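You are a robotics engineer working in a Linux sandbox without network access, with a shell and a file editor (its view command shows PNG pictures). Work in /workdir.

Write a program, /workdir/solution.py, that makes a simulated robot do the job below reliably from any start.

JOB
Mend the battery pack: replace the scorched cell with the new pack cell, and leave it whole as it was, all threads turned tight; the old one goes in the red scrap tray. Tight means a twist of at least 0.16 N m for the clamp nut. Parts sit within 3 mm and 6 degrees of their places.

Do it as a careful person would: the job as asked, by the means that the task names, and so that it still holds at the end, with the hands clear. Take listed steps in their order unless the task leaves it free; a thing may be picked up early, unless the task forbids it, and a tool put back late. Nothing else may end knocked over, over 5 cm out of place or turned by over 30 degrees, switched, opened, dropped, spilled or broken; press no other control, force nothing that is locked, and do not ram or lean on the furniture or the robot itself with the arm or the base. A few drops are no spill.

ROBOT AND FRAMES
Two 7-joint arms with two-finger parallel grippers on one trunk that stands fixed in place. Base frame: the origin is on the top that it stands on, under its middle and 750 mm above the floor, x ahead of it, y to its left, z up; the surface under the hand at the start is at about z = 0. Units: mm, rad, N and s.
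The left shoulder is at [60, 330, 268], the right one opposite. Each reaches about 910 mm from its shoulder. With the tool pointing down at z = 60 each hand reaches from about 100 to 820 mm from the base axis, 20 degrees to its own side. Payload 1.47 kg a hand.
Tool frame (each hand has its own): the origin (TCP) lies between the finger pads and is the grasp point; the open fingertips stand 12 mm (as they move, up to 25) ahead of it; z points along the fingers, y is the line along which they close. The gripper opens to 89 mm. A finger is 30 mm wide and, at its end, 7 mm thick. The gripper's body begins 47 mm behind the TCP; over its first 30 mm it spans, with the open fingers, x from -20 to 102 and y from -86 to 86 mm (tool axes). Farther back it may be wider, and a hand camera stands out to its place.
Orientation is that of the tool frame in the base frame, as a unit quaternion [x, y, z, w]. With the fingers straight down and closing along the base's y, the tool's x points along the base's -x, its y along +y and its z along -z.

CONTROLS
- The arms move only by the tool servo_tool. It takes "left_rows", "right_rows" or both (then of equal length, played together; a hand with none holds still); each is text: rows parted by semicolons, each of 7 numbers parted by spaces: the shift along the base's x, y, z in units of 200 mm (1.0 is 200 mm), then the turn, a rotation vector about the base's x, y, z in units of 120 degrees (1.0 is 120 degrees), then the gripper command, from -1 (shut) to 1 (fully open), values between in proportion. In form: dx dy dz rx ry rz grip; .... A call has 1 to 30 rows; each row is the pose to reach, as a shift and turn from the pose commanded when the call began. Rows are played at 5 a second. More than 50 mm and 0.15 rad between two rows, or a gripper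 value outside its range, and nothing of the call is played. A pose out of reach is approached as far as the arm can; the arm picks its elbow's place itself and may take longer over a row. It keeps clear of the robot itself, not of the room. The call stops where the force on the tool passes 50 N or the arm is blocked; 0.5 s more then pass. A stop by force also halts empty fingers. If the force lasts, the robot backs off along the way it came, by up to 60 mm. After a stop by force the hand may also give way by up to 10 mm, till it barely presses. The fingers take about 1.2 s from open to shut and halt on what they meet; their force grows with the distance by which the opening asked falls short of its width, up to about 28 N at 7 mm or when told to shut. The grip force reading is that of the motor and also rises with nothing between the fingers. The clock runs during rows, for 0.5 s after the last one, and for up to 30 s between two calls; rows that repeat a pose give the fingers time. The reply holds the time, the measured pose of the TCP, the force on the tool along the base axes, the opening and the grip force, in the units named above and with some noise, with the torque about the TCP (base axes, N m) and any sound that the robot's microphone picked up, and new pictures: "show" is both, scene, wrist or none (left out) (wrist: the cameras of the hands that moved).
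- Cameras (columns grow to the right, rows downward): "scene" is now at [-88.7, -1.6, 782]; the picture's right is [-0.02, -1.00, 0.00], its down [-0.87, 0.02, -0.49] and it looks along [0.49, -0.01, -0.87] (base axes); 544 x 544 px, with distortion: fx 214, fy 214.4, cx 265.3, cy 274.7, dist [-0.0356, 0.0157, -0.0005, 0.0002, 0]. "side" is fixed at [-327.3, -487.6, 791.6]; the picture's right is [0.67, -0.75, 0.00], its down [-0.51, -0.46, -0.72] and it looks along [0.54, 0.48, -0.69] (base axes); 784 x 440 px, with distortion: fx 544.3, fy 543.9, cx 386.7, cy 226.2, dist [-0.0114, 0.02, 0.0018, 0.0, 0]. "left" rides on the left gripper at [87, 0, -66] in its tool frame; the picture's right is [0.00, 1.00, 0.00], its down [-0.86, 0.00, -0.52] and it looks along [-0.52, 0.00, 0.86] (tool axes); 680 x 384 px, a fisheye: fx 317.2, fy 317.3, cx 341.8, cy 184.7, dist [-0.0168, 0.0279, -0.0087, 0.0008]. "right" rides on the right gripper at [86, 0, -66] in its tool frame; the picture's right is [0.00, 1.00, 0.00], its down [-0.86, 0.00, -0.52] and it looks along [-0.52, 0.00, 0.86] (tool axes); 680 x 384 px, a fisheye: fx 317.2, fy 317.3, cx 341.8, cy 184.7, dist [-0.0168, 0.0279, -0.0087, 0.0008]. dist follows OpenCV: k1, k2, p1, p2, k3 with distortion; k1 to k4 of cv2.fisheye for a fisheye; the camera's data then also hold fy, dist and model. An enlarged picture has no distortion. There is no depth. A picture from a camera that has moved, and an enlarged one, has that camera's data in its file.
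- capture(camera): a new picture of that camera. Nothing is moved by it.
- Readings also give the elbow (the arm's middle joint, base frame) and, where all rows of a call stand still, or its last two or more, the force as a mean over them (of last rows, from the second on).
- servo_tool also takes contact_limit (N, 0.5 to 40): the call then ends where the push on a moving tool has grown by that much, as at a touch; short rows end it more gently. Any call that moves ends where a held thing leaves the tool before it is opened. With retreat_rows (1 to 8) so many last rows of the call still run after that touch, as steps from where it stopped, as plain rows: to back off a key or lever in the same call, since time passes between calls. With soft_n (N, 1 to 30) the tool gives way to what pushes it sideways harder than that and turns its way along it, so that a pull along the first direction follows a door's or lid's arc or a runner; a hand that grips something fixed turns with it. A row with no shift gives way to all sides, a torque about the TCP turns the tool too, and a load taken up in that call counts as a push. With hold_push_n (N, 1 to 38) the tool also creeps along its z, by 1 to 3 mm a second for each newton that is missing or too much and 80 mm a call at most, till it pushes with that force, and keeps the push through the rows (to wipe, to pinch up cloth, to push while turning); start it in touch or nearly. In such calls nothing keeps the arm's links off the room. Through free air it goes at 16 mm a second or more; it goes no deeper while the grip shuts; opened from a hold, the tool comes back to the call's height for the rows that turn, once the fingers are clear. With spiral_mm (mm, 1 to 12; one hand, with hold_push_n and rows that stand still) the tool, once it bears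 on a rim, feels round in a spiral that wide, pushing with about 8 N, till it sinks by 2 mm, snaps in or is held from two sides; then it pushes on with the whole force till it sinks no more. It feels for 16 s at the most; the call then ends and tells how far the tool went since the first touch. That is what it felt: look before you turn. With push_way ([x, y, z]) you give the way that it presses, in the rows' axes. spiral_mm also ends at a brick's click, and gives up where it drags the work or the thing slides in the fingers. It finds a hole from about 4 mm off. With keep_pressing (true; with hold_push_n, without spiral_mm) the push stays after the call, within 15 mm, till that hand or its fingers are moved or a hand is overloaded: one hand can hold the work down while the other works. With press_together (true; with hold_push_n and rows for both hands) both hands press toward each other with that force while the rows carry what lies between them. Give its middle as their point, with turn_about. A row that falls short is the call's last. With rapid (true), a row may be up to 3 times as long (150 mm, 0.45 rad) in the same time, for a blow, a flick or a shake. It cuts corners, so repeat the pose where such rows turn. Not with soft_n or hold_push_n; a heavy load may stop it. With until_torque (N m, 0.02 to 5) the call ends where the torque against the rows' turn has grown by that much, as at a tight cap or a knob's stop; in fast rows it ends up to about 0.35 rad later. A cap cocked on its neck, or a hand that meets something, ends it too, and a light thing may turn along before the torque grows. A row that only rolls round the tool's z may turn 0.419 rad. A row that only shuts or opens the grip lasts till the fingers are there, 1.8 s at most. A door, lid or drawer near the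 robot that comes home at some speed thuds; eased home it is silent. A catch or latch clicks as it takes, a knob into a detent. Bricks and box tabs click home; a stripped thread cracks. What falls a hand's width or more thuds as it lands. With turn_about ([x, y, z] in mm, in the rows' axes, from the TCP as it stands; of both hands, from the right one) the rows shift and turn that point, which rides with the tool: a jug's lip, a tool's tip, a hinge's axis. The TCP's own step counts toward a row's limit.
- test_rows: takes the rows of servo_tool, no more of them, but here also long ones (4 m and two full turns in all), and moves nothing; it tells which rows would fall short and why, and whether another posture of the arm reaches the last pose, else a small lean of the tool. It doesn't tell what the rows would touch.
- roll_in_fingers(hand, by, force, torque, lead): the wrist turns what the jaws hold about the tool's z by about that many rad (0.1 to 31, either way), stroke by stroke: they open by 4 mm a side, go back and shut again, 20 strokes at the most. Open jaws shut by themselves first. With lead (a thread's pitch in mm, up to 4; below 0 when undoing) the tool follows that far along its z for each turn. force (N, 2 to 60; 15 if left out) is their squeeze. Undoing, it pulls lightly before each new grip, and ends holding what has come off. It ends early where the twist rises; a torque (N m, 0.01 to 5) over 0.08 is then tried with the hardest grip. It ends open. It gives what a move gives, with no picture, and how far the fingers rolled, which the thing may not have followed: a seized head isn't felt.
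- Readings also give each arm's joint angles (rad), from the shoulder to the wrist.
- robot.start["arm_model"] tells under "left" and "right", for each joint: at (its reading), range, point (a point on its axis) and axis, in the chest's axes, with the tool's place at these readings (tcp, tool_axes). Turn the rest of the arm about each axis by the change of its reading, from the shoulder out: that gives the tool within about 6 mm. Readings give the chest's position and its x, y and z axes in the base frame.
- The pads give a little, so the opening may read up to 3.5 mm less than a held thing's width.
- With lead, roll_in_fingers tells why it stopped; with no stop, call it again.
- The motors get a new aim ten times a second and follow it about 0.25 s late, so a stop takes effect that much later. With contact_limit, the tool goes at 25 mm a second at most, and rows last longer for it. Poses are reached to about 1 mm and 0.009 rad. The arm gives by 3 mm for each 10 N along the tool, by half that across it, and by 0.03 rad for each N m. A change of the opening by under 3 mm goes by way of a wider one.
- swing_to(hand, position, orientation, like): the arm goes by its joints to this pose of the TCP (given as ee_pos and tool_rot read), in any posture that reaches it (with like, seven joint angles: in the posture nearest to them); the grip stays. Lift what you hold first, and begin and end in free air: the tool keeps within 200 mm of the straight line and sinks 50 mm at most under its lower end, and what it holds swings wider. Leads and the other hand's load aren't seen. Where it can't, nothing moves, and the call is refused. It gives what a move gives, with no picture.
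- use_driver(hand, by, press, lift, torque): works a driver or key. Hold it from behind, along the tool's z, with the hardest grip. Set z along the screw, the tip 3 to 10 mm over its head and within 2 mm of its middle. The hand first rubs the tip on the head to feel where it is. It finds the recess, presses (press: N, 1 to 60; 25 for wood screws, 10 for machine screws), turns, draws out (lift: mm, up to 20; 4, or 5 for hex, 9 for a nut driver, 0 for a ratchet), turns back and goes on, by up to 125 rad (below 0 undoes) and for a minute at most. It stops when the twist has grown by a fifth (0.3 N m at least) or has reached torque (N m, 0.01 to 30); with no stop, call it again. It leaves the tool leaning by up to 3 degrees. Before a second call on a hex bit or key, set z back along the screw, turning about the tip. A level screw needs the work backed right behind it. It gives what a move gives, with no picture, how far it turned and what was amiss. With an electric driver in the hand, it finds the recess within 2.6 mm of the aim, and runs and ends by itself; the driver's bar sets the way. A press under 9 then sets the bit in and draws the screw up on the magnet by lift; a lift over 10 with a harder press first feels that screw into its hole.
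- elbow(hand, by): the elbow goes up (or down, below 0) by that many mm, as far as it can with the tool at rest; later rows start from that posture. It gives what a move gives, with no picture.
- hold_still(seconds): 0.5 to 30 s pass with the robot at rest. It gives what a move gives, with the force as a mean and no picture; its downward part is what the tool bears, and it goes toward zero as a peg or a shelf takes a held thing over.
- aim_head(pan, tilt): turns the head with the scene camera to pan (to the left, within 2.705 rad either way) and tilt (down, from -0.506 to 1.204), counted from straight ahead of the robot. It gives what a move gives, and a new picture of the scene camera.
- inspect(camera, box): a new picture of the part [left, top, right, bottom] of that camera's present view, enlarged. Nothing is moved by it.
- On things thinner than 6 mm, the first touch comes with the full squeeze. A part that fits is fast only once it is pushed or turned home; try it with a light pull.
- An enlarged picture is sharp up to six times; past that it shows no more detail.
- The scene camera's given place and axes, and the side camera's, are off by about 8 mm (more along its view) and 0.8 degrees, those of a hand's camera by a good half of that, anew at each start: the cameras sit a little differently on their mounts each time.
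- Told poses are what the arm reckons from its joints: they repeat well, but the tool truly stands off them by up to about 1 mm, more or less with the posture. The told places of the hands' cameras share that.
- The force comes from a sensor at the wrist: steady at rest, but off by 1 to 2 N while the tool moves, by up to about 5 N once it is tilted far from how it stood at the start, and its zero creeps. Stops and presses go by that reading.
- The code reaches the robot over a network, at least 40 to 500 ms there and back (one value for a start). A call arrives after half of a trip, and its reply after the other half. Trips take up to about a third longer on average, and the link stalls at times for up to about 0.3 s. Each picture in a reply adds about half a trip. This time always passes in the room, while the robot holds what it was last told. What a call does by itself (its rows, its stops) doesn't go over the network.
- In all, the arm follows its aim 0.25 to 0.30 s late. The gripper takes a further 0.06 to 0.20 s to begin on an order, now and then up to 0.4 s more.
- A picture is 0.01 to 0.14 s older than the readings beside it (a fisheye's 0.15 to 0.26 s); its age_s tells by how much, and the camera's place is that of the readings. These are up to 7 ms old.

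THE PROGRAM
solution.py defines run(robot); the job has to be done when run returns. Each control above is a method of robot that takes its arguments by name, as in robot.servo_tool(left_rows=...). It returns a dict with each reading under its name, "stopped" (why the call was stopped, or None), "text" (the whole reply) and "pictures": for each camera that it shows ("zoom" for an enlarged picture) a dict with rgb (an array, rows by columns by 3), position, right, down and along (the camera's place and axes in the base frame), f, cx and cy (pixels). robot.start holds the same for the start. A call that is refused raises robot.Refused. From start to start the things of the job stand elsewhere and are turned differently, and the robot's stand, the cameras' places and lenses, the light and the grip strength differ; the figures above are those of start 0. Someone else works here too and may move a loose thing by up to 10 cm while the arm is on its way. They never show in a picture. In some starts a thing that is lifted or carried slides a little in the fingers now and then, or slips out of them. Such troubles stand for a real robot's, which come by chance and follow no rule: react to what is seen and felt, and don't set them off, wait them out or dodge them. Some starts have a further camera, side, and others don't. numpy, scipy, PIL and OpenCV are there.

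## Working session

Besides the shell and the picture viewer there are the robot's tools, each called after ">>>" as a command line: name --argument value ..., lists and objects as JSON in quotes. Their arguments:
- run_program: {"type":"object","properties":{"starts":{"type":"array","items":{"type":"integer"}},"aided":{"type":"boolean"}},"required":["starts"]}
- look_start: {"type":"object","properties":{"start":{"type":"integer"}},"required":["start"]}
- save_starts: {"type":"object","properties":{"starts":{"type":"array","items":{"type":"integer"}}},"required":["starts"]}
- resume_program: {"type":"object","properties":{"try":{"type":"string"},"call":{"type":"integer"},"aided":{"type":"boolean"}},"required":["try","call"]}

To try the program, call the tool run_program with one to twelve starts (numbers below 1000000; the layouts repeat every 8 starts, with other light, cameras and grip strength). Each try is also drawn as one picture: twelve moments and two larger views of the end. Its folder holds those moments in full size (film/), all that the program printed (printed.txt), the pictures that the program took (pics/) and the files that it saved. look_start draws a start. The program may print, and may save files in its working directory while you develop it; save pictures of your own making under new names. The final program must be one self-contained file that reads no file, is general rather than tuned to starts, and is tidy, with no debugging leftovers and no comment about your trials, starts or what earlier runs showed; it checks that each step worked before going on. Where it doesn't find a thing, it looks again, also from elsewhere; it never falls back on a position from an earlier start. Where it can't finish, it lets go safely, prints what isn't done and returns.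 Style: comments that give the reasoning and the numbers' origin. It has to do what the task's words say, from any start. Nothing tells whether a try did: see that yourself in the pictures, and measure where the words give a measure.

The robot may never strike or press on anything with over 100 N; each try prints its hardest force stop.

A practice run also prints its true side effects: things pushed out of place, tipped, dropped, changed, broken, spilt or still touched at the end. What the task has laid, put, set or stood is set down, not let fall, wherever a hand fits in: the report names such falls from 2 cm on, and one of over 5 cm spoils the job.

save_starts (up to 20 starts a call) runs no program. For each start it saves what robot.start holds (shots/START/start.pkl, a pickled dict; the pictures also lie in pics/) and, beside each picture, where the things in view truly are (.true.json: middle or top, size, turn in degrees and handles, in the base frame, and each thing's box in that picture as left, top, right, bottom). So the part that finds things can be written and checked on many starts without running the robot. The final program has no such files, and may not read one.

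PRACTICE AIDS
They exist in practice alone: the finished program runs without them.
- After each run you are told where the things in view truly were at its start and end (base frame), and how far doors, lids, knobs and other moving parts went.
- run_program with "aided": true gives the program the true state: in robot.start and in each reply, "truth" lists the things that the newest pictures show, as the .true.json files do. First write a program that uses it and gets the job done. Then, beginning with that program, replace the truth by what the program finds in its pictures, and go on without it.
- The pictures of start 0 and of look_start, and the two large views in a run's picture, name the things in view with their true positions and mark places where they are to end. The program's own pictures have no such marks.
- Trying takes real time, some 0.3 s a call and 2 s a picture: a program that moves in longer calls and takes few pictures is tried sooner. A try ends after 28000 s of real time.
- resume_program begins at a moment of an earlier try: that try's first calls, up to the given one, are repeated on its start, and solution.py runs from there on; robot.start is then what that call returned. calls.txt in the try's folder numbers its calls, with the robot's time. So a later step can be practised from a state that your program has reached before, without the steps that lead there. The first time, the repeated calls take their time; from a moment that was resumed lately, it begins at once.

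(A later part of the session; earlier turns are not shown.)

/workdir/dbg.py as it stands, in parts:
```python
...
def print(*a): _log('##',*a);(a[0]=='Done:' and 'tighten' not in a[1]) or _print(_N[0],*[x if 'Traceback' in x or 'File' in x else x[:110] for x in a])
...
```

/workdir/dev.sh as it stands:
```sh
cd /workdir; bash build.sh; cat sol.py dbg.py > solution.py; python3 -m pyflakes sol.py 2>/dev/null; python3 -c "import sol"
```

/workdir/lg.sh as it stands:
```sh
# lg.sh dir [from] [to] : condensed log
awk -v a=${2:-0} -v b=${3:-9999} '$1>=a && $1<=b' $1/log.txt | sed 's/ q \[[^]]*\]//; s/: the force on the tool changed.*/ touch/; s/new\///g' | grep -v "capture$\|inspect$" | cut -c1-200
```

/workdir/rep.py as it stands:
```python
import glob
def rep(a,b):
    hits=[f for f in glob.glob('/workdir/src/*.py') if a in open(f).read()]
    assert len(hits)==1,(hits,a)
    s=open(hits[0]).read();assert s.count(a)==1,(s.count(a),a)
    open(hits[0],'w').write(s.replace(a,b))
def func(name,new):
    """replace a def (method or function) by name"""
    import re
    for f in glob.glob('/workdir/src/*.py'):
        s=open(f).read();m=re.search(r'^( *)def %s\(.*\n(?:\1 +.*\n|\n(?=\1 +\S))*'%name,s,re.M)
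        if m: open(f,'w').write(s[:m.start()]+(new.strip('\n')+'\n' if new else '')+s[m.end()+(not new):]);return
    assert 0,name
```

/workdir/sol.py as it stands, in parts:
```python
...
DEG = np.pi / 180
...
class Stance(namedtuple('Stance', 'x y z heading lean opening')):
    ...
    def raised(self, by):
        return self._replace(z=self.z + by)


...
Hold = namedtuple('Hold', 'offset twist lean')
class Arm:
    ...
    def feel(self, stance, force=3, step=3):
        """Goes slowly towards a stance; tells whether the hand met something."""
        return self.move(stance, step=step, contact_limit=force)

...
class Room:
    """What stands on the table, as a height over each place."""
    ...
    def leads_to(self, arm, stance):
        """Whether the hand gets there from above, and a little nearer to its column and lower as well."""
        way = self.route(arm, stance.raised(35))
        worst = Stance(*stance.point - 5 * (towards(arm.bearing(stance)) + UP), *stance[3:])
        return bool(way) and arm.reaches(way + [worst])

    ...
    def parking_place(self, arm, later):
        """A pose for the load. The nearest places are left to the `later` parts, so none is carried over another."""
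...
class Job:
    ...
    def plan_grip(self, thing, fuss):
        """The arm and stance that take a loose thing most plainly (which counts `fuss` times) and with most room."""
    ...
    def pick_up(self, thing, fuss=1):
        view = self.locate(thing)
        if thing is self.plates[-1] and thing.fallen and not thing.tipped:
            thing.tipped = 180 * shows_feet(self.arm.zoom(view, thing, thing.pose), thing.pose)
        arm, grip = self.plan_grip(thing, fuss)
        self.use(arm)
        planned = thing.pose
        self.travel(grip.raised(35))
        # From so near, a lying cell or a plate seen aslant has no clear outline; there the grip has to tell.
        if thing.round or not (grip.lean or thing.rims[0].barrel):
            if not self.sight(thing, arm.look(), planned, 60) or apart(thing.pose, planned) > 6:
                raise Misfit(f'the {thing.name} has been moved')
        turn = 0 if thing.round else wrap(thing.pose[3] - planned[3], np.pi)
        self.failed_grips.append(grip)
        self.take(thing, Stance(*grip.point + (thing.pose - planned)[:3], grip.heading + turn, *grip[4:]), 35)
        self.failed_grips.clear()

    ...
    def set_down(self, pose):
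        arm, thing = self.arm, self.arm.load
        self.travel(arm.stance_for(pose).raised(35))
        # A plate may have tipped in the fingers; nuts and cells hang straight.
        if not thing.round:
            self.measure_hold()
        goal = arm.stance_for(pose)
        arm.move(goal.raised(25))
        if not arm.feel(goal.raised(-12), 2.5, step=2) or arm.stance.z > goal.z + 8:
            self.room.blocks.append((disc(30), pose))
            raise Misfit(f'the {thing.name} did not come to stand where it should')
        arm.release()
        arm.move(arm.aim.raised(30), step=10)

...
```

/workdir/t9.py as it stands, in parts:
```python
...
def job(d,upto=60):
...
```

>>> run_program --starts '[70,71,72,73,74,75,76]' --aided true

```text
start 70: the program ran to its end; ended at 1033 s after 600 calls; force stops 0; side effects: kit blower tipped; kit blower was pushed out of place; picture: runs/048_start70/film.png
truly, at the start (base frame, mm): battery pack base middle [131.0, 42.0, 59.0], turned -96.0 degrees; pack cell middle [135.0, 80.0, 42.0], turned -96.0 degrees; pack cell middle [132.0, 55.0, 42.0], turned -96.0 degrees; pack cell middle [224.0, 338.0, 37.0], turned -88.0 degrees; pack cell middle [127.0, 3.0, 42.0], turned -96.0 degrees; cell spacer middle [131.0, 42.0, 60.0], turned -96.0 degrees; copper bus bar middle [131.0, 42.0, 78.0], turned -96.0 degrees; pressure pad middle [131.0, 42.0, 85.0], turned -96.0 degrees; protection board middle [131.0, 42.0, 94.0], turned -96.0 degrees; pack lid middle [131.0, 42.0, 102.0], turned -96.0 degrees; clamp nut middle [137.0, 105.0, 114.0], turned -96.0 degrees; clamp nut middle [124.0, -22.0, 114.0], turned -96.0 degrees; scorched cell middle [129.0, 29.0, 42.0], turned -96.0 degrees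; red scrap tray top [200.0, -299.0, 4.0], turned -116.0 degrees; dust blower middle [328.0, 335.0, 56.0], turned -85.0 degrees; leaflet middle [318.0, 15.0, 133.0], turned -90.0 degrees
truly, at the end (base frame, mm): battery pack base middle [130.0, 41.0, 59.0], turned -95.0 degrees; pack cell middle [134.0, 80.0, 43.0], turned -95.0 degrees; pack cell middle [132.0, 54.0, 43.0], turned -95.0 degrees; pack cell middle [129.0, 29.0, 43.0], turned -48.0 degrees; pack cell middle [127.0, 3.0, 43.0], turned -95.0 degrees; cell spacer middle [130.0, 41.0, 60.0], turned -96.0 degrees; copper bus bar middle [130.0, 41.0, 78.0], turned -96.0 degrees; pressure pad middle [192.0, -6.0, 4.0], turned -106.0 degrees; protection board middle [432.0, -546.0, 6.0], turned 90.0 degrees; pack lid middle [505.0, -534.0, 5.0], turned 90.0 degrees; clamp nut middle [288.0, -414.0, 8.0], turned 76.0 degrees; clamp nut middle [264.0, -461.0, 8.0], turned 78.0 degrees; scorched cell middle [198.0, -300.0, 37.0], turned -167.0 degrees; red scrap tray top [200.0, -299.0, 4.0], turned -116.0 degrees; dust blower middle [298.0, 272.0, 24.0], turned -41.0 degrees; leaflet middle [547.0, 445.0, 133.0], turned -90.0 degrees
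136 Trying again: the lid slipped out of the fingers
179 Trying again: the protection board slipped out of the fingers
227 Trying again: the pressure pad slipped out of the fingers
276 Trying again: the bus bar slipped out of the fingers
293 Trying again: the fingers did not close on the bus bar
418 Trying again: the bus bar slipped out of the fingers
472 Trying again: the fingers met something on their way down
521 Trying again: the left arm did not get where it was sent
569 Trying again: the pressure pad slipped out of the fingers
582 Trying again: no hand gets at the pressure pad
587 Trying again: no hand gets at the pressure pad
592 Trying again: no hand gets at the pressure pad
597 Trying again: no hand gets at the pressure pad
597 Giving up: it did not work in 5 attempts
597 Not done: fitting the pressure pad; fitting the protection board; fitting the lid

start 71: the program ran to its end; ended at 637 s after 446 calls; force stops 0; side effects: none; picture: runs/048_start71/film.png
truly, at the start (base frame, mm): battery pack base middle [125.0, 14.0, 59.0], turned -82.0 degrees; pack cell middle [120.0, 53.0, 42.0], turned -82.0 degrees; pack cell middle [123.0, 27.0, 42.0], turned -82.0 degrees; pack cell middle [170.0, 324.0, 37.0], turned -109.0 degrees; pack cell middle [130.0, -25.0, 42.0], turned -82.0 degrees; cell spacer middle [125.0, 14.0, 60.0], turned -82.0 degrees; copper bus bar middle [125.0, 14.0, 78.0], turned -82.0 degrees; pressure pad middle [125.0, 14.0, 85.0], turned -82.0 degrees; protection board middle [125.0, 14.0, 94.0], turned -82.0 degrees; pack lid middle [125.0, 14.0, 102.0], turned -82.0 degrees; clamp nut middle [117.0, 77.0, 114.0], turned -82.0 degrees; clamp nut middle [133.0, -50.0, 114.0], turned -82.0 degrees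; scorched cell middle [127.0, 1.0, 42.0], turned -82.0 degrees; red scrap tray top [223.0, -371.0, 4.0], turned -105.0 degrees; leaflet middle [318.0, 15.0, 133.0], turned -90.0 degrees; folded t-shirt middle [540.0, 98.0, 31.0], turned 1.0 degrees
truly, at the end (base frame, mm): battery pack base middle [124.0, 14.0, 59.0], turned -82.0 degrees; pack cell middle [119.0, 52.0, 43.0], turned -82.0 degrees; pack cell middle [122.0, 27.0, 43.0], turned -82.0 degrees; pack cell middle [170.0, 324.0, 37.0], turned -109.0 degrees; pack cell middle [130.0, -25.0, 43.0], turned -82.0 degrees; cell spacer middle [124.0, 13.0, 60.0], turned -82.0 degrees; copper bus bar middle [124.0, 14.0, 78.0], turned -82.0 degrees; pressure pad middle [124.0, 14.0, 85.0], turned -82.0 degrees; protection board middle [129.0, -28.0, 106.0], turned -123.0 degrees; pack lid middle [504.0, -533.0, 5.0], turned 90.0 degrees; clamp nut middle [239.0, -498.0, 8.0], turned 90.0 degrees; clamp nut middle [288.0, -451.0, 8.0], turned -14.0 degrees; scorched cell middle [126.0, 1.0, 43.0], turned -82.0 degrees; red scrap tray top [223.0, -371.0, 4.0], turned -104.0 degrees; dust blower middle [328.0, 335.0, 56.0], turned -85.0 degrees; leaflet middle [547.0, 445.0, 133.0], turned -90.0 degrees
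137 Trying again: the lid slipped out of the fingers
183 Trying again: the protection board slipped out of the fingers
390 Trying again: the fingers met something on their way down
404 Trying again: the fingers met something on their way down
429 Trying again: the fingers met something on their way down
443 Trying again: the fingers met something on their way down
443 Giving up: it did not work in 5 attempts
443 Not done: taking off the protection board; taking off the pressure pad; taking off the bus bar; finding the scorched cel

start 72: the program ran to its end; ended at 543 s after 244 calls; force stops 0; side effects: none; picture: runs/048_start72/film.png
truly, at the start (base frame, mm): battery pack base middle [125.0, 43.0, 59.0], turned -83.0 degrees; pack cell middle [121.0, 81.0, 42.0], turned -83.0 degrees; pack cell middle [124.0, 56.0, 42.0], turned -83.0 degrees; pack cell middle [221.0, 313.0, 37.0], turned -66.0 degrees; pack cell middle [130.0, 4.0, 42.0], turned -83.0 degrees; cell spacer middle [125.0, 43.0, 60.0], turned -83.0 degrees; copper bus bar middle [125.0, 43.0, 78.0], turned -83.0 degrees; pressure pad middle [125.0, 43.0, 85.0], turned -83.0 degrees; protection board middle [125.0, 43.0, 94.0], turned -83.0 degrees; pack lid middle [125.0, 43.0, 102.0], turned -83.0 degrees; clamp nut middle [118.0, 106.0, 114.0], turned -83.0 degrees; clamp nut middle [133.0, -21.0, 114.0], turned -83.0 degrees; scorched cell middle [127.0, 30.0, 42.0], turned -83.0 degrees; red scrap tray top [200.0, -357.0, 4.0], turned -75.0 degrees; dust blower middle [328.0, 335.0, 56.0], turned -85.0 degrees; leaflet middle [319.0, 2.0, 133.0], turned -90.0 degrees
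truly, at the end (base frame, mm): battery pack base middle [126.0, 41.0, 59.0], turned -83.0 degrees; pack cell middle [121.0, 80.0, 43.0], turned -83.0 degrees; pack cell middle [124.0, 54.0, 43.0], turned -83.0 degrees; pack cell middle [221.0, 313.0, 37.0], turned -66.0 degrees; pack cell middle [130.0, 3.0, 43.0], turned -83.0 degrees; cell spacer middle [126.0, 41.0, 60.0], turned -83.0 degrees; copper bus bar middle [126.0, 42.0, 78.0], turned -83.0 degrees; pressure pad middle [126.0, 42.0, 85.0], turned -83.0 degrees; protection board middle [359.0, -330.0, 6.0], turned -90.0 degrees; pack lid middle [456.0, -545.0, 5.0], turned 90.0 degrees; clamp nut middle [216.0, -495.0, 8.0], turned 175.0 degrees; clamp nut middle [528.0, -475.0, 8.0], turned -88.0 degrees; scorched cell middle [127.0, 29.0, 43.0], turned -83.0 degrees; red scrap tray top [200.0, -357.0, 4.0], turned -75.0 degrees; dust blower middle [328.0, 335.0, 56.0], turned -85.0 degrees; leaflet middle [547.0, 445.0, 133.0], turned -90.0 degrees
136 Trying again: the lid slipped out of the fingers
186 Trying again: the protection board slipped out of the fingers
226 Trying again: the protection board did not come to stand where it should
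233 Giving up: there is no free place for the protection board
233 Not done: taking off the protection board; taking off the pressure pad; taking off the bus bar; finding the scorched cel

start 73: the program ran to its end; ended at 634 s after 310 calls; force stops 0; side effects: none; picture: runs/048_start73/film.png
truly, at the start (base frame, mm): battery pack base middle [131.0, 45.0, 59.0], turned -83.0 degrees; pack cell middle [126.0, 83.0, 42.0], turned -83.0 degrees; pack cell middle [129.0, 58.0, 42.0], turned -83.0 degrees; pack cell middle [170.0, 326.0, 37.0], turned -86.0 degrees; pack cell middle [136.0, 6.0, 42.0], turned -83.0 degrees; cell spacer middle [131.0, 45.0, 60.0], turned -83.0 degrees; copper bus bar middle [131.0, 45.0, 78.0], turned -83.0 degrees; pressure pad middle [131.0, 45.0, 85.0], turned -83.0 degrees; protection board middle [131.0, 45.0, 94.0], turned -83.0 degrees; pack lid middle [131.0, 45.0, 102.0], turned -83.0 degrees; clamp nut middle [123.0, 108.0, 114.0], turned -83.0 degrees; clamp nut middle [139.0, -19.0, 114.0], turned -83.0 degrees; scorched cell middle [132.0, 32.0, 42.0], turned -83.0 degrees; red scrap tray top [189.0, -347.0, 4.0], turned -124.0 degrees; leaflet middle [318.0, 15.0, 133.0], turned -90.0 degrees; dust blower middle [328.0, 335.0, 56.0], turned -85.0 degrees
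truly, at the end (base frame, mm): battery pack base middle [130.0, 43.0, 59.0], turned -82.0 degrees; pack cell middle [125.0, 82.0, 43.0], turned -82.0 degrees; pack cell middle [128.0, 56.0, 43.0], turned -82.0 degrees; pack cell middle [170.0, 326.0, 37.0], turned -86.0 degrees; pack cell middle [136.0, 5.0, 43.0], turned -82.0 degrees; cell spacer middle [130.0, 43.0, 60.0], turned -82.0 degrees; copper bus bar middle [130.0, 43.0, 78.0], turned -82.0 degrees; pressure pad middle [193.0, -286.0, 30.0], turned -79.0 degrees; protection board middle [432.0, -547.0, 6.0], turned 90.0 degrees; pack lid middle [505.0, -533.0, 5.0], turned 90.0 degrees; clamp nut middle [288.0, -414.0, 8.0], turned 89.0 degrees; clamp nut middle [264.0, -465.0, 8.0], turned 93.0 degrees; scorched cell middle [132.0, 30.0, 43.0], turned -81.0 degrees; red scrap tray top [189.0, -347.0, 4.0], turned -124.0 degrees; dust blower middle [328.0, 335.0, 56.0], turned -85.0 degrees; leaflet middle [547.0, 445.0, 133.0], turned -90.0 degrees
135 Trying again: the lid slipped out of the fingers
180 Trying again: the protection board slipped out of the fingers
229 Trying again: the pressure pad slipped out of the fingers
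266 Trying again: the fingers did not close on the pressure pad
277 Trying again: no hand gets at the pressure pad
289 Trying again: no hand gets at the pressure pad
307 Trying again: the fingers did not close on the pressure pad
307 Giving up: it did not work in 5 attempts
307 Not done: taking off the pressure pad; taking off the bus bar; finding the scorched cell; putting the scorched cell in t

start 74: the program ran to its end; ended at 657 s after 361 calls; force stops 0; side effects: none; picture: runs/048_start74/film.png
truly, at the start (base frame, mm): battery pack base middle [139.0, 31.0, 59.0], turned -95.0 degrees; pack cell middle [142.0, 70.0, 42.0], turned -95.0 degrees; pack cell middle [140.0, 44.0, 42.0], turned -95.0 degrees; pack cell middle [200.0, 304.0, 37.0], turned -57.0 degrees; pack cell middle [135.0, -8.0, 42.0], turned -95.0 degrees; cell spacer middle [139.0, 31.0, 60.0], turned -95.0 degrees; copper bus bar middle [139.0, 31.0, 78.0], turned -95.0 degrees; pressure pad middle [139.0, 31.0, 85.0], turned -95.0 degrees; protection board middle [139.0, 31.0, 94.0], turned -95.0 degrees; pack lid middle [139.0, 31.0, 102.0], turned -95.0 degrees; clamp nut middle [145.0, 95.0, 114.0], turned -95.0 degrees; clamp nut middle [133.0, -33.0, 114.0], turned -95.0 degrees; scorched cell middle [137.0, 18.0, 42.0], turned -95.0 degrees; red scrap tray top [210.0, -330.0, 4.0], turned -106.0 degrees; dust blower middle [328.0, 335.0, 56.0], turned -85.0 degrees; leaflet middle [318.0, 15.0, 133.0], turned -90.0 degrees
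truly, at the end (base frame, mm): battery pack base middle [138.0, 30.0, 59.0], turned -95.0 degrees; pack cell middle [142.0, 69.0, 43.0], turned -95.0 degrees; pack cell middle [140.0, 43.0, 43.0], turned -95.0 degrees; pack cell middle [200.0, 304.0, 37.0], turned -57.0 degrees; pack cell middle [135.0, -9.0, 43.0], turned -95.0 degrees; cell spacer middle [139.0, 30.0, 60.0], turned -95.0 degrees; copper bus bar middle [139.0, 30.0, 78.0], turned -95.0 degrees; pressure pad middle [199.0, -245.0, 25.0], turned -53.0 degrees; protection board middle [372.0, -329.0, 6.0], turned -89.0 degrees; pack lid middle [445.0, -533.0, 5.0], turned 90.0 degrees; clamp nut middle [384.0, -439.0, 8.0], turned 77.0 degrees; clamp nut middle [504.0, -474.0, 8.0], turned -102.0 degrees; scorched cell middle [137.0, 17.0, 43.0], turned -95.0 degrees; red scrap tray top [211.0, -330.0, 4.0], turned -106.0 degrees; dust blower middle [328.0, 335.0, 56.0], turned -85.0 degrees; leaflet middle [547.0, 445.0, 133.0], turned -90.0 degrees
136 Trying again: the lid slipped out of the fingers
185 Trying again: the protection board slipped out of the fingers
286 Trying again: the pressure pad slipped out of the fingers
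315 Trying again: no hand gets at the pressure pad
325 Trying again: no hand gets at the pressure pad
335 Trying again: no hand gets at the pressure pad
358 Trying again: the fingers did not close on the pressure pad
358 Giving up: it did not work in 5 attempts
358 Not done: taking off the pressure pad; taking off the bus bar; finding the scorched cell; putting the scorched cell in t

start 75: the program ran to its end; ended at 850 s after 449 calls; force stops 0; side effects: none; picture: runs/048_start75/film.png
truly, at the start (base frame, mm): battery pack base middle [108.0, -10.0, 59.0], turned -89.0 degrees; pack cell middle [107.0, 29.0, 42.0], turned -89.0 degrees; pack cell middle [108.0, 3.0, 42.0], turned -89.0 degrees; pack cell middle [201.0, 337.0, 37.0], turned -112.0 degrees; pack cell middle [109.0, -49.0, 42.0], turned -89.0 degrees; cell spacer middle [108.0, -10.0, 60.0], turned -89.0 degrees; copper bus bar middle [108.0, -10.0, 78.0], turned -89.0 degrees; pressure pad middle [108.0, -10.0, 85.0], turned -89.0 degrees; protection board middle [108.0, -10.0, 94.0], turned -89.0 degrees; pack lid middle [108.0, -10.0, 102.0], turned -89.0 degrees; clamp nut middle [106.0, 54.0, 114.0], turned -89.0 degrees; clamp nut middle [110.0, -74.0, 114.0], turned -89.0 degrees; scorched cell middle [108.0, -23.0, 42.0], turned -89.0 degrees; red scrap tray top [204.0, -347.0, 4.0], turned -64.0 degrees; leaflet middle [301.0, -9.0, 133.0], turned -89.0 degrees; dust blower middle [328.0, 335.0, 56.0], turned -85.0 degrees
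truly, at the end (base frame, mm): battery pack base middle [108.0, -10.0, 59.0], turned -87.0 degrees; pack cell middle [106.0, 29.0, 43.0], turned -87.0 degrees; pack cell middle [107.0, 3.0, 43.0], turned -87.0 degrees; pack cell middle [109.0, -24.0, 43.0], turned -167.0 degrees; pack cell middle [109.0, -49.0, 43.0], turned -88.0 degrees; cell spacer middle [107.0, -11.0, 60.0], turned -87.0 degrees; copper bus bar middle [300.0, -339.0, 3.0], turned -90.0 degrees; pressure pad middle [324.0, -450.0, 4.0], turned 180.0 degrees; protection board middle [372.0, -329.0, 6.0], turned 90.0 degrees; pack lid middle [444.0, -558.0, 5.0], turned 90.0 degrees; clamp nut middle [228.0, -511.0, 8.0], turned 83.0 degrees; clamp nut middle [517.0, -487.0, 8.0], turned -104.0 degrees; scorched cell middle [206.0, -348.0, 37.0], turned 173.0 degrees; red scrap tray top [204.0, -347.0, 4.0], turned -64.0 degrees; dust blower middle [328.0, 335.0, 56.0], turned -85.0 degrees; leaflet middle [547.0, 445.0, 133.0], turned -90.0 degrees
137 Trying again: the lid slipped out of the fingers
185 Trying again: the protection board slipped out of the fingers
233 Trying again: the pressure pad slipped out of the fingers
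277 Trying again: the bus bar slipped out of the fingers
398 Trying again: the bus bar slipped out of the fingers
439 Trying again: the bus bar did not come to stand where it should
442 Giving up: there is no free place for the bus bar
442 Not done: fitting the bus bar; fitting the pressure pad; fitting the protection board; fitting the lid

start 76: the program ran to its end; ended at 566 s after 224 calls; force stops 0; side effects: none; picture: runs/048_start76/film.png
truly, at the start (base frame, mm): battery pack base middle [136.0, 47.0, 59.0], turned -99.0 degrees; pack cell middle [142.0, 86.0, 42.0], turned -99.0 degrees; pack cell middle [138.0, 60.0, 42.0], turned -99.0 degrees; pack cell middle [219.0, 300.0, 37.0], turned -82.0 degrees; pack cell middle [130.0, 9.0, 42.0], turned -99.0 degrees; cell spacer middle [136.0, 47.0, 60.0], turned -99.0 degrees; copper bus bar middle [136.0, 47.0, 78.0], turned -99.0 degrees; pressure pad middle [136.0, 47.0, 85.0], turned -99.0 degrees; protection board middle [136.0, 47.0, 94.0], turned -99.0 degrees; pack lid middle [136.0, 47.0, 102.0], turned -99.0 degrees; clamp nut middle [146.0, 110.0, 114.0], turned -99.0 degrees; clamp nut middle [126.0, -16.0, 114.0], turned -99.0 degrees; scorched cell middle [134.0, 34.0, 42.0], turned -99.0 degrees; red scrap tray top [183.0, -311.0, 4.0], turned -97.0 degrees; leaflet middle [318.0, 15.0, 133.0], turned -90.0 degrees; dust blower middle [328.0, 335.0, 56.0], turned -85.0 degrees
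truly, at the end (base frame, mm): battery pack base middle [135.0, 46.0, 59.0], turned -99.0 degrees; pack cell middle [141.0, 85.0, 43.0], turned -99.0 degrees; pack cell middle [137.0, 59.0, 43.0], turned -99.0 degrees; pack cell middle [219.0, 300.0, 37.0], turned -82.0 degrees; pack cell middle [129.0, 8.0, 43.0], turned -99.0 degrees; cell spacer middle [135.0, 46.0, 60.0], turned -99.0 degrees; copper bus bar middle [135.0, 47.0, 78.0], turned -99.0 degrees; pressure pad middle [135.0, 47.0, 85.0], turned -99.0 degrees; protection board middle [135.0, 47.0, 95.0], turned -99.0 degrees; pack lid middle [209.0, -213.0, 5.0], turned 149.0 degrees; clamp nut middle [288.0, -415.0, 8.0], turned 73.0 degrees; clamp nut middle [264.0, -458.0, 8.0], turned 78.0 degrees; scorched cell middle [133.0, 34.0, 43.0], turned -99.0 degrees; red scrap tray top [183.0, -312.0, 4.0], turned -97.0 degrees; dust blower middle [328.0, 335.0, 56.0], turned -85.0 degrees; leaflet middle [547.0, 445.0, 133.0], turned -90.0 degrees
135 Trying again: the lid slipped out of the fingers
157 Trying again: the lid has been moved
178 Trying again: the lid has been moved
199 Trying again: the lid has been moved
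220 Trying again: the lid has been moved
220 Giving up: it did not work in 5 attempts
220 Not done: taking off the lid; taking off the protection board; taking off the pressure pad; taking off the bus bar; find
```

```bash
cd /workdir && cat > f.sh <<'E'
bash lg.sh runs/$1 $2 $3 | grep -v "PRIOR\|back_off/set_op\|ROUTE\|lift_out\|settle\|every row is\| 0 0\.[0-9 .]* 0$" | sed 's/_travel2\///; s/take_off\///; s/install\///; s/fetch\///; s/ tq .* w / w /; s/ f \[[^]]*\]//; s/ t[0-9]* / /; s/ g [0-9.]*//; s/protection //; s/pressure //; s/locate\/lookouts\///; s/plan_grip.leads_to.reaches test_rows//' | cut -c1-140; echo
E
bash f.sh 048_start70 418 545; bash f.sh 048_start72 186 233
```

```text
418 park/set_down/set_opening l [ 91. 46.8 158. ] w 0.0  
418 ## Trying again: the bus bar slipped out of the fingers
420 back_off l [ 91.2 46.9 198.7] w 8.1  
421 look_for/travel l [ 78.6 46.4 235.6] w 26.1  
425 SIGHT bus bar [ 77.4 149.8 6. 186. -0. ] 0.05 0.92 0.92 0.92 0.92 ERR [-0.6 0.8 0. ] 0.0 tilt 0
426 look_for/locate/travel l [ 77.2 149.8 158.5] w 38.1  
428 SIGHT bus bar [ 77.7 149.5 6. 185.9 -0. ] 0.99 0.99 0.97 1.00 ERR [-0.3 0.5 0. ] -0.1 tilt 0
429 pick_up/travel l [ 77.2 149.6 158.7] w 38.1  
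431 SIGHT bus bar [ 77.7 149.5 6. 185.9 -0. ] 0.98 0.98 0.98 0.99 ERR [-0.3 0.5 0. ] -0.1 tilt 0
433 pick_up/travel l [ 53.5 146.7 65.9] w 32.1  
434 pick_up/take/reach_down/travel l [ 52.5 147.3 55.6] w 32.1  
437 pick_up/take/reach_down/feel l [ 54. 147.3 30.1] w 32.1  
438 pick_up/take/grasp/set_opening l [ 54. 147.3 30.1] w 18.0  
442 park/parking_place/<genexpr>/leads_to/reaches test_rows left hand would fall short: row 3, 4, 5 (row 3: the arm would meet the other arm
443 park/parking_place/<genexpr>/leads_to/reaches test_rows left hand would fall short: row 3, 4, 5 (row 3: joint 1 at its end (1 is at the 
444 park/parking_place/<genexpr>/leads_to/reaches test_rows left hand would fall short: row 3, 4, 5 (row 3: joint 1 at its end (1 is at the 
445 park/parking_place/<genexpr>/leads_to/reaches test_rows left hand would fall short: row 3, 4, 5 (row 3: joint 1 at its end (1 is at the 
446 park/parking_place/<genexpr>/leads_to/reaches test_rows left hand would fall short: row 3, 4, 5 (row 3: joint 1 at its end (1 is at the 
447 park/parking_place/<genexpr>/leads_to/reaches test_rows left hand would fall short: row 3, 4, 5 (row 3: the arm would meet the other arm
448 park/parking_place/<genexpr>/leads_to/reaches test_rows left hand would fall short: row 3, 4, 5 (row 3: joint 1 at its end (1 is at the 
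449 park/parking_place/<genexpr>/leads_to/reaches test_rows left hand would fall short: row 3, 4, 5 (row 3: joint 1 at its end (1 is at the 
450 park/parking_place/<genexpr>/leads_to/reaches test_rows left hand would fall short: row 3, 4, 5 (row 3: joint 1 at its end (1 is at the 
451 park/parking_place/<genexpr>/leads_to/reaches test_rows left hand would fall short: row 3, 4, 5 (row 3: joint 1 at its end (1 is at the 
453 park/set_down/travel l [384.1 365.4 64.6] w 18.0  
455 HOLD bus bar [ 8. -0.5 31.9] [179.9 30. ] 0.92 0.94 0.74 0.57 0.51 ERR [0.6 0.5 0. ] -0.1 tilt 0
456 park/set_down l [384.1 364.6 54.2] w 18.0  
457 park/set_down/feel l [384.1 364.5 30.1] w 18.0 stopped in row 14 (left hand) touch
458 park/set_down/release/set_opening l [384.1 364.5 30.1] w 26.4  
459 park/set_down l [384.1 364.6 59.9] w 26.4  
460 see_pack/travel l [130.7 42.6 154.2] w 54.3  
462 SIGHT spacer [130.9 42.5 64. 84.9 0. ] 0.76 0.76 0.76 0.77 ERR [-0.1 1.5 0. ] -0.1 tilt 0
463 pick_up/travel l [384.5 342.4 231. ] w 38.4  
465 SIGHT bus bar [384.4 341.8 6. 89.9 0. ] 0.99 0.98 0.99 0.99 ERR [0.4 0.8 0. ] -0.1 tilt 0
467 pick_up/travel l [384.4 341.9 61.6] w 32.4  
469 SIGHT bus bar [384.2 342.2 6. 89.9 0. ] 0.95 0.95 0.95 0.98 ERR [0.2 1.2 0. ] -0.1 tilt 0
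470 pick_up/take/reach_down/travel l [384.2 342.3 50.8] w 32.4  
472 pick_up/take/reach_down/feel l [384.3 342.1 44.8] w 32.4 stopped in row 4 (left hand) touch
472 ## Trying again: the fingers met something on their way down
474 back_off l [383.7 342.3 85.1] w 40.5  
475 pick_up/travel l [383.4 342. 230.9] w 37.5  
477 SIGHT bus bar [384.5 341.6 6. 89.9 0. ] 0.98 0.98 0.98 1.00 ERR [0.5 0.6 0. ] -0.1 tilt 0
479 pick_up/travel l [384.6 377.8 61.2] w 31.5  
481 SIGHT bus bar [384.6 341.3 6. 89.9 0. ] 0.88 0.88 0.88 0.86 ERR [0.6 0.3 0. ] -0.1 tilt 0
482 pick_up/take/reach_down/travel l [384.6 378.1 51.4] w 31.5  
485 pick_up/take/reach_down/feel l [384.3 377. 26. ] w 31.5  
486 pick_up/take/grasp/set_opening l [384.3 377.1 26. ] w 18.0  
490 park/parking_place/<genexpr>/leads_to/reaches test_rows left hand would fall short: row 3, 4, 5 (row 3: the arm would meet the other arm
491 park/parking_place/<genexpr>/leads_to/reaches test_rows left hand would fall short: row 3, 4, 5 (row 3: the arm would meet the other arm
492 park/parking_place/<genexpr>/leads_to/reaches test_rows left hand would fall short: row 3, 4, 5 (row 3: the arm would meet the other arm
493 park/parking_place/<genexpr>/leads_to/reaches test_rows left hand would fall short: row 3, 4, 5 (row 3: the arm would meet the other arm
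494 park/parking_place/<genexpr>/leads_to/reaches test_rows left hand would fall short: row 3, 4, 5 (row 3: the arm would meet the other arm
495 park/parking_place/<genexpr>/leads_to/reaches test_rows left hand would fall short: row 3 (row 3: the arm would meet the other arm; shor
496 park/parking_place/<genexpr>/leads_to/reaches test_rows left hand would fall short: row 3, 4, 5 (row 3: the arm would meet the other arm
497 park/parking_place/<genexpr>/leads_to/reaches test_rows left hand would fall short: row 3, 4 (row 3: the arm would meet the other arm; s
498 park/parking_place/<genexpr>/leads_to/reaches test_rows left hand would fall short: row 3, 4, 5 (row 3: the arm would meet the other arm
499 park/parking_place/<genexpr>/leads_to/reaches test_rows left hand would fall short: row 3, 4, 5 (row 3: the arm would meet the other arm
500 park/parking_place/<genexpr>/leads_to/reaches test_rows left hand would fall short: row 3, 4, 5 (row 3: the arm would meet the other arm
501 park/parking_place/<genexpr>/leads_to/reaches test_rows left hand would fall short: row 3, 4, 5 (row 3: the arm would meet the other arm
502 park/parking_place/<genexpr>/leads_to/reaches test_rows left hand would fall short: row 3, 4, 5 (row 3: the arm would meet the other arm
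503 park/parking_place/<genexpr>/leads_to/reaches test_rows left hand would fall short: row 3 (row 3: the arm would meet the other arm; shor
504 park/parking_place/<genexpr>/leads_to/reaches test_rows left hand would fall short: row 3, 4, 5 (row 3: the arm would meet the other arm
505 park/parking_place/<genexpr>/leads_to/reaches test_rows left hand would fall short: row 3, 4 (row 3: the arm would meet the other arm; s
507 park/set_down/travel l [384. 377.2 61. ] w 18.0  
509 HOLD bus bar [35.6 -0.7 20.2] [-180. 0.] 0.75 0.76 0.69 0.56 0.57 ERR [ 0.8 0.5 -0. ] 0.2 tilt 0
510 park/set_down l [383.2 376.9 50.7] w 18.0  
511 park/set_down/feel l [383.1 377.5 25.9] w 18.0 stopped in row 15 (left hand) touch
512 park/set_down/release/set_opening l [383.1 377.4 25.8] w 25.5  
513 park/set_down l [383. 377. 56.3] w 25.5  
514 see_pack/travel l [130.9 42.4 154.6] w 54.3  
516 SIGHT spacer [131.2 42.6 64. 84.8 0. ] 0.76 0.76 0.75 0.78 ERR [0.2 1.6 0. ] -0.2 tilt 0
517 pick_up/travel l [384.2 341.6 231.2] w 38.4  
519 SIGHT bus bar [383.6 341.7 6. 90.3 0. ] 0.97 0.97 0.97 1.00 ERR [-0.4 0.7 0. ] 0.3 tilt 0
521 pick_up/travel l [385.6 340. 72.5] w 34.5  
521 ## Trying again: the left arm did not get where it was sent
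523 back_off l [384. 341.4 101.5] w 42.3  
524 pick_up/travel l [383.2 341.5 231.1] w 38.4  
526 SIGHT bus bar [383.9 342.2 6. 90.2 0. ] 0.98 0.98 0.98 1.00 ERR [-0.1 1.2 0. ] 0.2 tilt 0
528 pick_up/travel l [383. 342. 61.7] w 32.4  
530 SIGHT bus bar [383.7 342.2 6. 90.3 0. ] 0.95 0.95 0.95 0.99 ERR [-0.3 1.2 0. ] 0.3 tilt 0
531 pick_up/take/reach_down/travel l [383.4 342.1 51.6] w 32.4  
533 pick_up/take/reach_down/feel l [383.7 342.4 26.3] w 32.4  
534 pick_up/take/grasp/set_opening l [383.6 342.4 26.3] w 18.0  
538 insert/bring_over/travel l [130.4 42.6 160.7] w 18.0  
540 HOLD bus bar [-0.3 -0.7 20.7] [-179.8 0. ] 0.90 0.90 0.88 0.55 0.57 ERR [ 1.1 1.8 -0. ] 0.1 tilt 0
543 insert/feel l [130.6 42.4 101.3] w 18.0 stopped in row 27 (left hand) touch
544 insert/release/set_opening l [130.5 42.5 101.3] w 25.5  
545 insert l [130.5 42.2 132. ] w 25.5  

186 park/set_down/set_opening r [ 334.1 -314.8 205.7] w 0.0  
186 ## Trying again: the board slipped out of the fingers
188 back_off r [ 334.2 -314.6 246.5] w 8.1  
189 look_for/travel r [ 333.7 -315.2 277.4] w 53.6  
195 SIGHT board [ 311.5 -265.4 28. 138.9 -1.5] 0.49 0.66 0.66 0.64 0.64 ERR [ 0.5 3.6 17. ] -0.1 tilt 180
196 look_for/locate/travel r [ 311.3 -264.6 230.6] w 53.6  
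203 SIGHT board [ 311.5 -268.7 18. 138.7 -4.5] 0.72 0.89 0.70 0.70 0.71 ERR [0.5 0.3 7. ] -0.3 tilt 180
204 pick_up/travel r [ 311.7 -268.5 230.6] w 53.6  
210 SIGHT board [ 239.2 -330.7 38.5 103.8 -9.9] 0.55 0.51 0.20 0.19 0.14 ERR [-71.8 -61.7 27.5] -35.2 tilt 180
211 SIGHT board [ 311.3 -268.8 16.8 138.8 -4. ] 0.72 0.90 0.66 0.66 0.66 ERR [0.3 0.2 5.8] -0.2 tilt 180
213 pick_up/travel r [ 311.3 -268.6 69.4] w 41.2  
214 pick_up/take/reach_down/travel r [ 311.6 -268.4 60. ] w 41.2  
216 pick_up/take/reach_down/feel r [ 311.4 -268.5 35. ] w 41.2  
217 pick_up/take/grasp/set_opening r [ 311.5 -268.4 35.1] w 34.1  
222 park/set_down/travel r [ 360.4 -328.1 64.1] w 34.1  
224 HOLD board [-5.1 1. 17.6] [-0.2 11. ] 0.58 0.67 0.26 0.35 0.67 ERR [ 0.5 0.2 -0.2] -0.4 tilt 176
225 park/set_down r [ 358.4 -328.1 53.9] w 34.1  
226 park/set_down/feel r [ 358.7 -328. 37.8] w 34.1 stopped in row 10 (right hand) touch
226 ## Trying again: the board did not come to stand where it should
230 back_off/park/parking_place/<genexpr>/leads_to/reaches test_rows right hand would fall short: row 4, 5 (row 4: the arm would meet the ot
231 back_off/park/parking_place/<genexpr>/leads_to/reaches test_rows right hand would fall short: row 3, 4, 5 (row 3: the arm would meet the
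232 back_off/park/parking_place/<genexpr>/leads_to/reaches test_rows right hand would fall short: row 4, 5 (row 4: the arm would meet the ot
233 back_off/park/parking_place/<genexpr>/leads_to/reaches test_rows right hand would fall short: row 3, 4, 5 (row 3: the arm would meet the
233 ## Giving up: there is no free place for the board
233 ## Not done: taking off the board; taking off the pad; taking off the bus bar; finding the scorched cell; putting the scorched cell in t
```

```bash
cd /workdir && sed -i 's/ | cut -c1-140/ | sed "s,[a-z_\/<>]*reaches test_rows,,; s,hand would fall short: row [0-9, ]*,," | cut -c1-130/' f.sh && sed -i 's/s,hand would fall short: row \[0-9, \]\*,,/s#hand would fall short: row [0-9, ]*##/' f.sh; bash f.sh 048_start75 398 442 | grep -v "travel\|back_off"; bash f.sh 048_start76 135 157| grep -v "back_off"; bash f.sh 048_start73 229 277| grep -v "travel\|back_off";  bash f.sh 048_start74 286 358| grep -v "travel\|back_off" | (head -12; echo; tail -7); bash f.sh 048_start71 183 390 | grep -v "back_off"| cut -c1-110 | (head -16; echo ...; tail -8)
```

```text
398 insert/bring_over/set_opening r [111.6 -23.5 170.5] w 0.0  
398 ## Trying again: the bus bar slipped out of the fingers
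407 SIGHT bus bar [145.2 -60.6 6. 38. 0. ] 0.18 0.58 0.02 0.05 0.03 ERR [ -3.8 -27.6 -92. ] 20.0 tilt 39
416 SIGHT bus bar [148.7 -34.3 45.5 18.4 35.6] 0.44 0.60 0.35 0.33 0.60 ERR [ -0.3 -1.3 -52.5] 0.4 tilt 39
419 SIGHT bus bar [150.5 -33.1 51.1 18.1 37.1] 0.56 0.88 0.55 0.52 0.88 ERR [ 1.5 -0.1 -46.9] 0.1 tilt 39
423 SIGHT bus bar [148.9 -33.9 45.1 18.1 36.7] 0.56 0.62 0.60 0.51 0.49 ERR [ -0.1 -0.9 -52.9] 0.1 tilt 39
429 pick_up/take/reach_down/feel r [148.9 -33.5 67.8] w 24.8  
430 pick_up/take/grasp/set_opening r [149. -33.6 67.7] w 18.4  
437 HOLD bus bar [-3. 0.5 15.1] [ 0.3 51.7] 0.42 0.55 0.25 0.32 0.45 ERR [-0. -2.5 -4.3] -0.1 tilt 4
438 park/set_down r [ 299.6 -351.7 42.2] w 18.4  
439 park/set_down/feel r [ 299.5 -351.4 27.1] w 18.4 stopped in row 10 (right hand) touch
439 ## Trying again: the bus bar did not come to stand where it should
442 ## Giving up: there is no free place for the bus bar
442 ## Not done: fitting the bus bar; fitting the pad; fitting the board; fitting the lid

135 park/set_down/set_opening r [ 232.6 -275.4 170.7] w 0.0  
135 ## Trying again: the lid slipped out of the fingers
138 look_for/travel r [ 232.5 -275.4 244.4] w 55.9  
140 SIGHT lid [ 209.4 -211.7 10. 329. -0. ] 0.87 0.85 0.76 ERR [0.4 1.3 0. ] 0.0 tilt 180
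141 look_for/locate/travel r [ 209.2 -211.7 150.4] w 55.9  
143 SIGHT lid [ 209. -212.2 10. 329. -0. ] 0.95 0.95 0.96 0.95 ERR [-0. 0.8 0. ] 0.0 tilt 180
144 pick_up/travel r [ 209.2 -211.7 150.3] w 55.9  
146 SIGHT lid [ 209. -212.2 10. 329.1 -0. ] 0.93 0.94 0.95 0.94 ERR [-0. 0.8 0. ] 0.1 tilt 180
148 pick_up/plan_grip/travel r [ 329.8 -329.8 400.1] w 60.0  
150 pick_up/use/travel r [ 329.6 -329.7 400. ] w 60.0  
151 pick_up/use/travel l [135.2 47.4 186.5] w 53.6  
153 SIGHT board [135.8 47. 97. 81.1 0. ] 0.99 0.99 1.00 0.99 ERR [ 0.8 0. -3. ] 0.1 tilt 0
154 pick_up/travel l [ 177.8 -192.6 60.9] w 53.6  
157 ## Trying again: the lid has been moved

229 park/set_down/set_opening r [ 278.9 -292. 189.1] w 0.0  
229 ## Trying again: the pad slipped out of the fingers
236 SIGHT pad [ 210.3 -358. 36.7 57.8 -12.3] 0.29 0.51 0.00 0.00 0.02 ERR [ 17.3 -72. 2.7] -42.2 tilt 180
245 SIGHT pad [ 206.9 -367.2 20.2 57. -11.2] 0.44 0.53 0.44 0.43 0.20 ERR [ 13.9 -81.2 -13.8] -43.0 tilt 180
255 SIGHT pad [ 207.4 -363.8 38.3 57.4 -19.6] 0.44 0.54 0.52 0.54 0.41 ERR [ 14.4 -77.8 4.3] -42.6 tilt 180
265 pick_up/take/reach_down/feel r [ 210.4 -358.5 59.8] w 40.0  
266 pick_up/take/grasp/set_opening r [ 210.3 -358.5 59.8] w 0.0  
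266 ## Trying again: the fingers did not close on the pad
273 SIGHT pad [ 206.6 -368.4 14.3 56.7 -9. ] 0.43 0.53 0.48 0.46 0.21 ERR [ 13.6 -82.4 -19.7] -44.3 tilt 180
277 ## Trying again: no hand gets at the pad

286 park/set_down/set_opening r [ 253.6 -269.2 159.9] w 0.0  
286 ## Trying again: the pad slipped out of the fingers
293 SIGHT pad [ 233. -336.9 35.6 75.9 -14.2] 0.36 0.51 0.00 0.00 0.01 ERR [ 21. -103.9 -9.4] -21.1 tilt 15
303 SIGHT pad [ 233.1 -341.6 29.2 75.5 -14.2] 0.44 0.50 0.47 0.43 0.22 ERR [ 21.1 -108.6 -15.8] -21.5 tilt 15
312 SIGHT pad [ 233.6 -344. 18. 74.9 -9.7] 0.44 0.53 0.48 0.53 0.20 ERR [ 21.6 -111. -27. ] -22.1 tilt 15
315 ## Trying again: no hand gets at the pad
322 SIGHT pad [ 232.8 -348.1 12. 74.7 -9.7] 0.43 0.52 0.49 0.52 0.20 ERR [ 20.8 -115.1 -33. ] -22.3 tilt 15
325 ## Trying again: no hand gets at the pad
332 SIGHT pad [ 233.2 -344.4 17.6 74.8 -10.5] 0.44 0.54 0.50 0.51 0.39 ERR [ 21.2 -111.4 -27.4] -22.2 tilt 15
335 ## Trying again: no hand gets at the pad
342 SIGHT pad [ 232.8 -342.9 25.3 75.1 -13.9] 0.46 0.57 0.52 0.53 0.23 ERR [ 20.8 -109.9 -19.7] -21.9 tilt 15
347 pick_up/ left (row 3: the arm would meet the other arm; short by 3.0 mm and 0.0 rad; anoth

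183 park/set_down/set_opening r [141.7 -70.6 156. ] w 0.0  
183 ## Trying again: the board slipped out of the fingers
186 look_for/travel r [141.3 -70.3 228.1] w 54.0  
190 SIGHT board [ 71.9 -68.5 14.4 51.1 -17.2] 0.17 0.65 0.26 0.10 0.11 ERR [ -57.1 -39.5 -109.6] -3.9 tilt 59
191 look_for/locate/travel r [ 71.8 -68.5 143.4] w 54.0  
199 SIGHT board [117.3 -46.5 93.3 55.5 3. ] 0.12 0.48 0.00 0.00 0.00 ERR [-10.7 -17.5 -32.7] -1.5 tilt 59
201 SIGHT board [ 93.6 -89.6 165.7 72.5 -19.6] 0.18 0.62 0.62 0.49 0.25 ERR [-34.4 -60.6 39.7] 15.5 tilt 59
202 look_for/locate/travel r [ 93.6 -89.6 255.7] w 28.1  
208 SIGHT board [121.9 -49. 15.4 57.4 -7. ] 0.19 0.59 0.00 0.01 0.01 ERR [ -7.1 -21. -108.6] 0.4 tilt 59
211 SIGHT board [129.6 -69.2 34. 56.5 0. ] 0.20 0.76 0.71 0.18 0.75 ERR [ 0.6 -41.2 -90. ] -0.5 tilt 59
212 look_for/locate/travel r [129.8 -68.4 150.8] w 28.1  
213 look_for/travel r [141.8 -70.5 388.2] w 28.1  
216 SIGHT board [108.5 -38. 17.7 55. -6.7] 0.17 0.61 0.26 0.25 0.12 ERR [ -20.5 -10. -106.3] -2.0 tilt 59
217 look_for/locate/travel r [108.4 -37.8 151. ] w 54.0  
225 SIGHT board [127.5 -32.5 71.6 55.6 23.3] 0.31 0.59 0.09 0.08 0.27 ERR [ -1.5 -4.5 -52.4] -1.4 tilt 59
227 SIGHT board [136.6 -64.9 51.2 57.5 -3.4] 0.35 0.69 0.69 0.65 0.62 ERR [ 7.6 -36.9 -72.8] 0.5 tilt 59
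...
```

```bash
cd /workdir && python3 - <<'E'
from rep import *
rep('''        # From so near, a lying cell or a plate seen aslant has no clear outline; there the grip has to tell.
        if thing.round or not (grip.lean or thing.rims[0].barrel):''','''        # From so near, what has fallen over or is seen aslant has no clear outline; there the grip has to tell.
        if thing.round or not (thing.fallen or grip.lean):''')
rep('''        if not arm.feel(goal.raised(-12), 2.5, step=2) or arm.stance.z > goal.z + 8:''','''        # A plate that hangs askew by 10 degrees touches 12 mm early.
        if not arm.feel(goal.raised(-12), 2.5, step=2) or arm.stance.z > goal.z + (8 if thing.round else 20):''')
E
bash dev.sh
cat > t29.py <<'E'
from t9 import *
import sol
from multiprocessing import Pool
fp=Room.free_places;last=[0]
def fp2(s,a,t,*k):
    for p in fp(s,a,t,*k): last[0]=k;yield p
Room.free_places=fp2
def one(d):
    r,j=job(d);a=j.arm=j.arms[1];out=[]
    for t in j.nuts+j.plates[::-1]:
        a.load=t;t.in_pack=False;a.hold=Hold(np.array([0,0,26.-t.height]),0,0);t.pose=j.room.parking_place(a,[p for p in j.plates if p.in_pack])
        if last[0]!=(0,False): out.append('%s %s %d,%d,%d %s'%(d[-11:],t.name[-3:],*t.pose[:2],t.pose[3]/DEG,last[0]))
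    return out
if __name__=='__main__':
    with Pool(2) as P: print('\n'.join(sum(P.map(one,sorted(glob.glob('runs/04[1678]_*')+glob.glob('runs/029_*'))),[])))
E
python3 t29.py
```

```text
029_start53 lid 396,-330,-90 (4, False)
```

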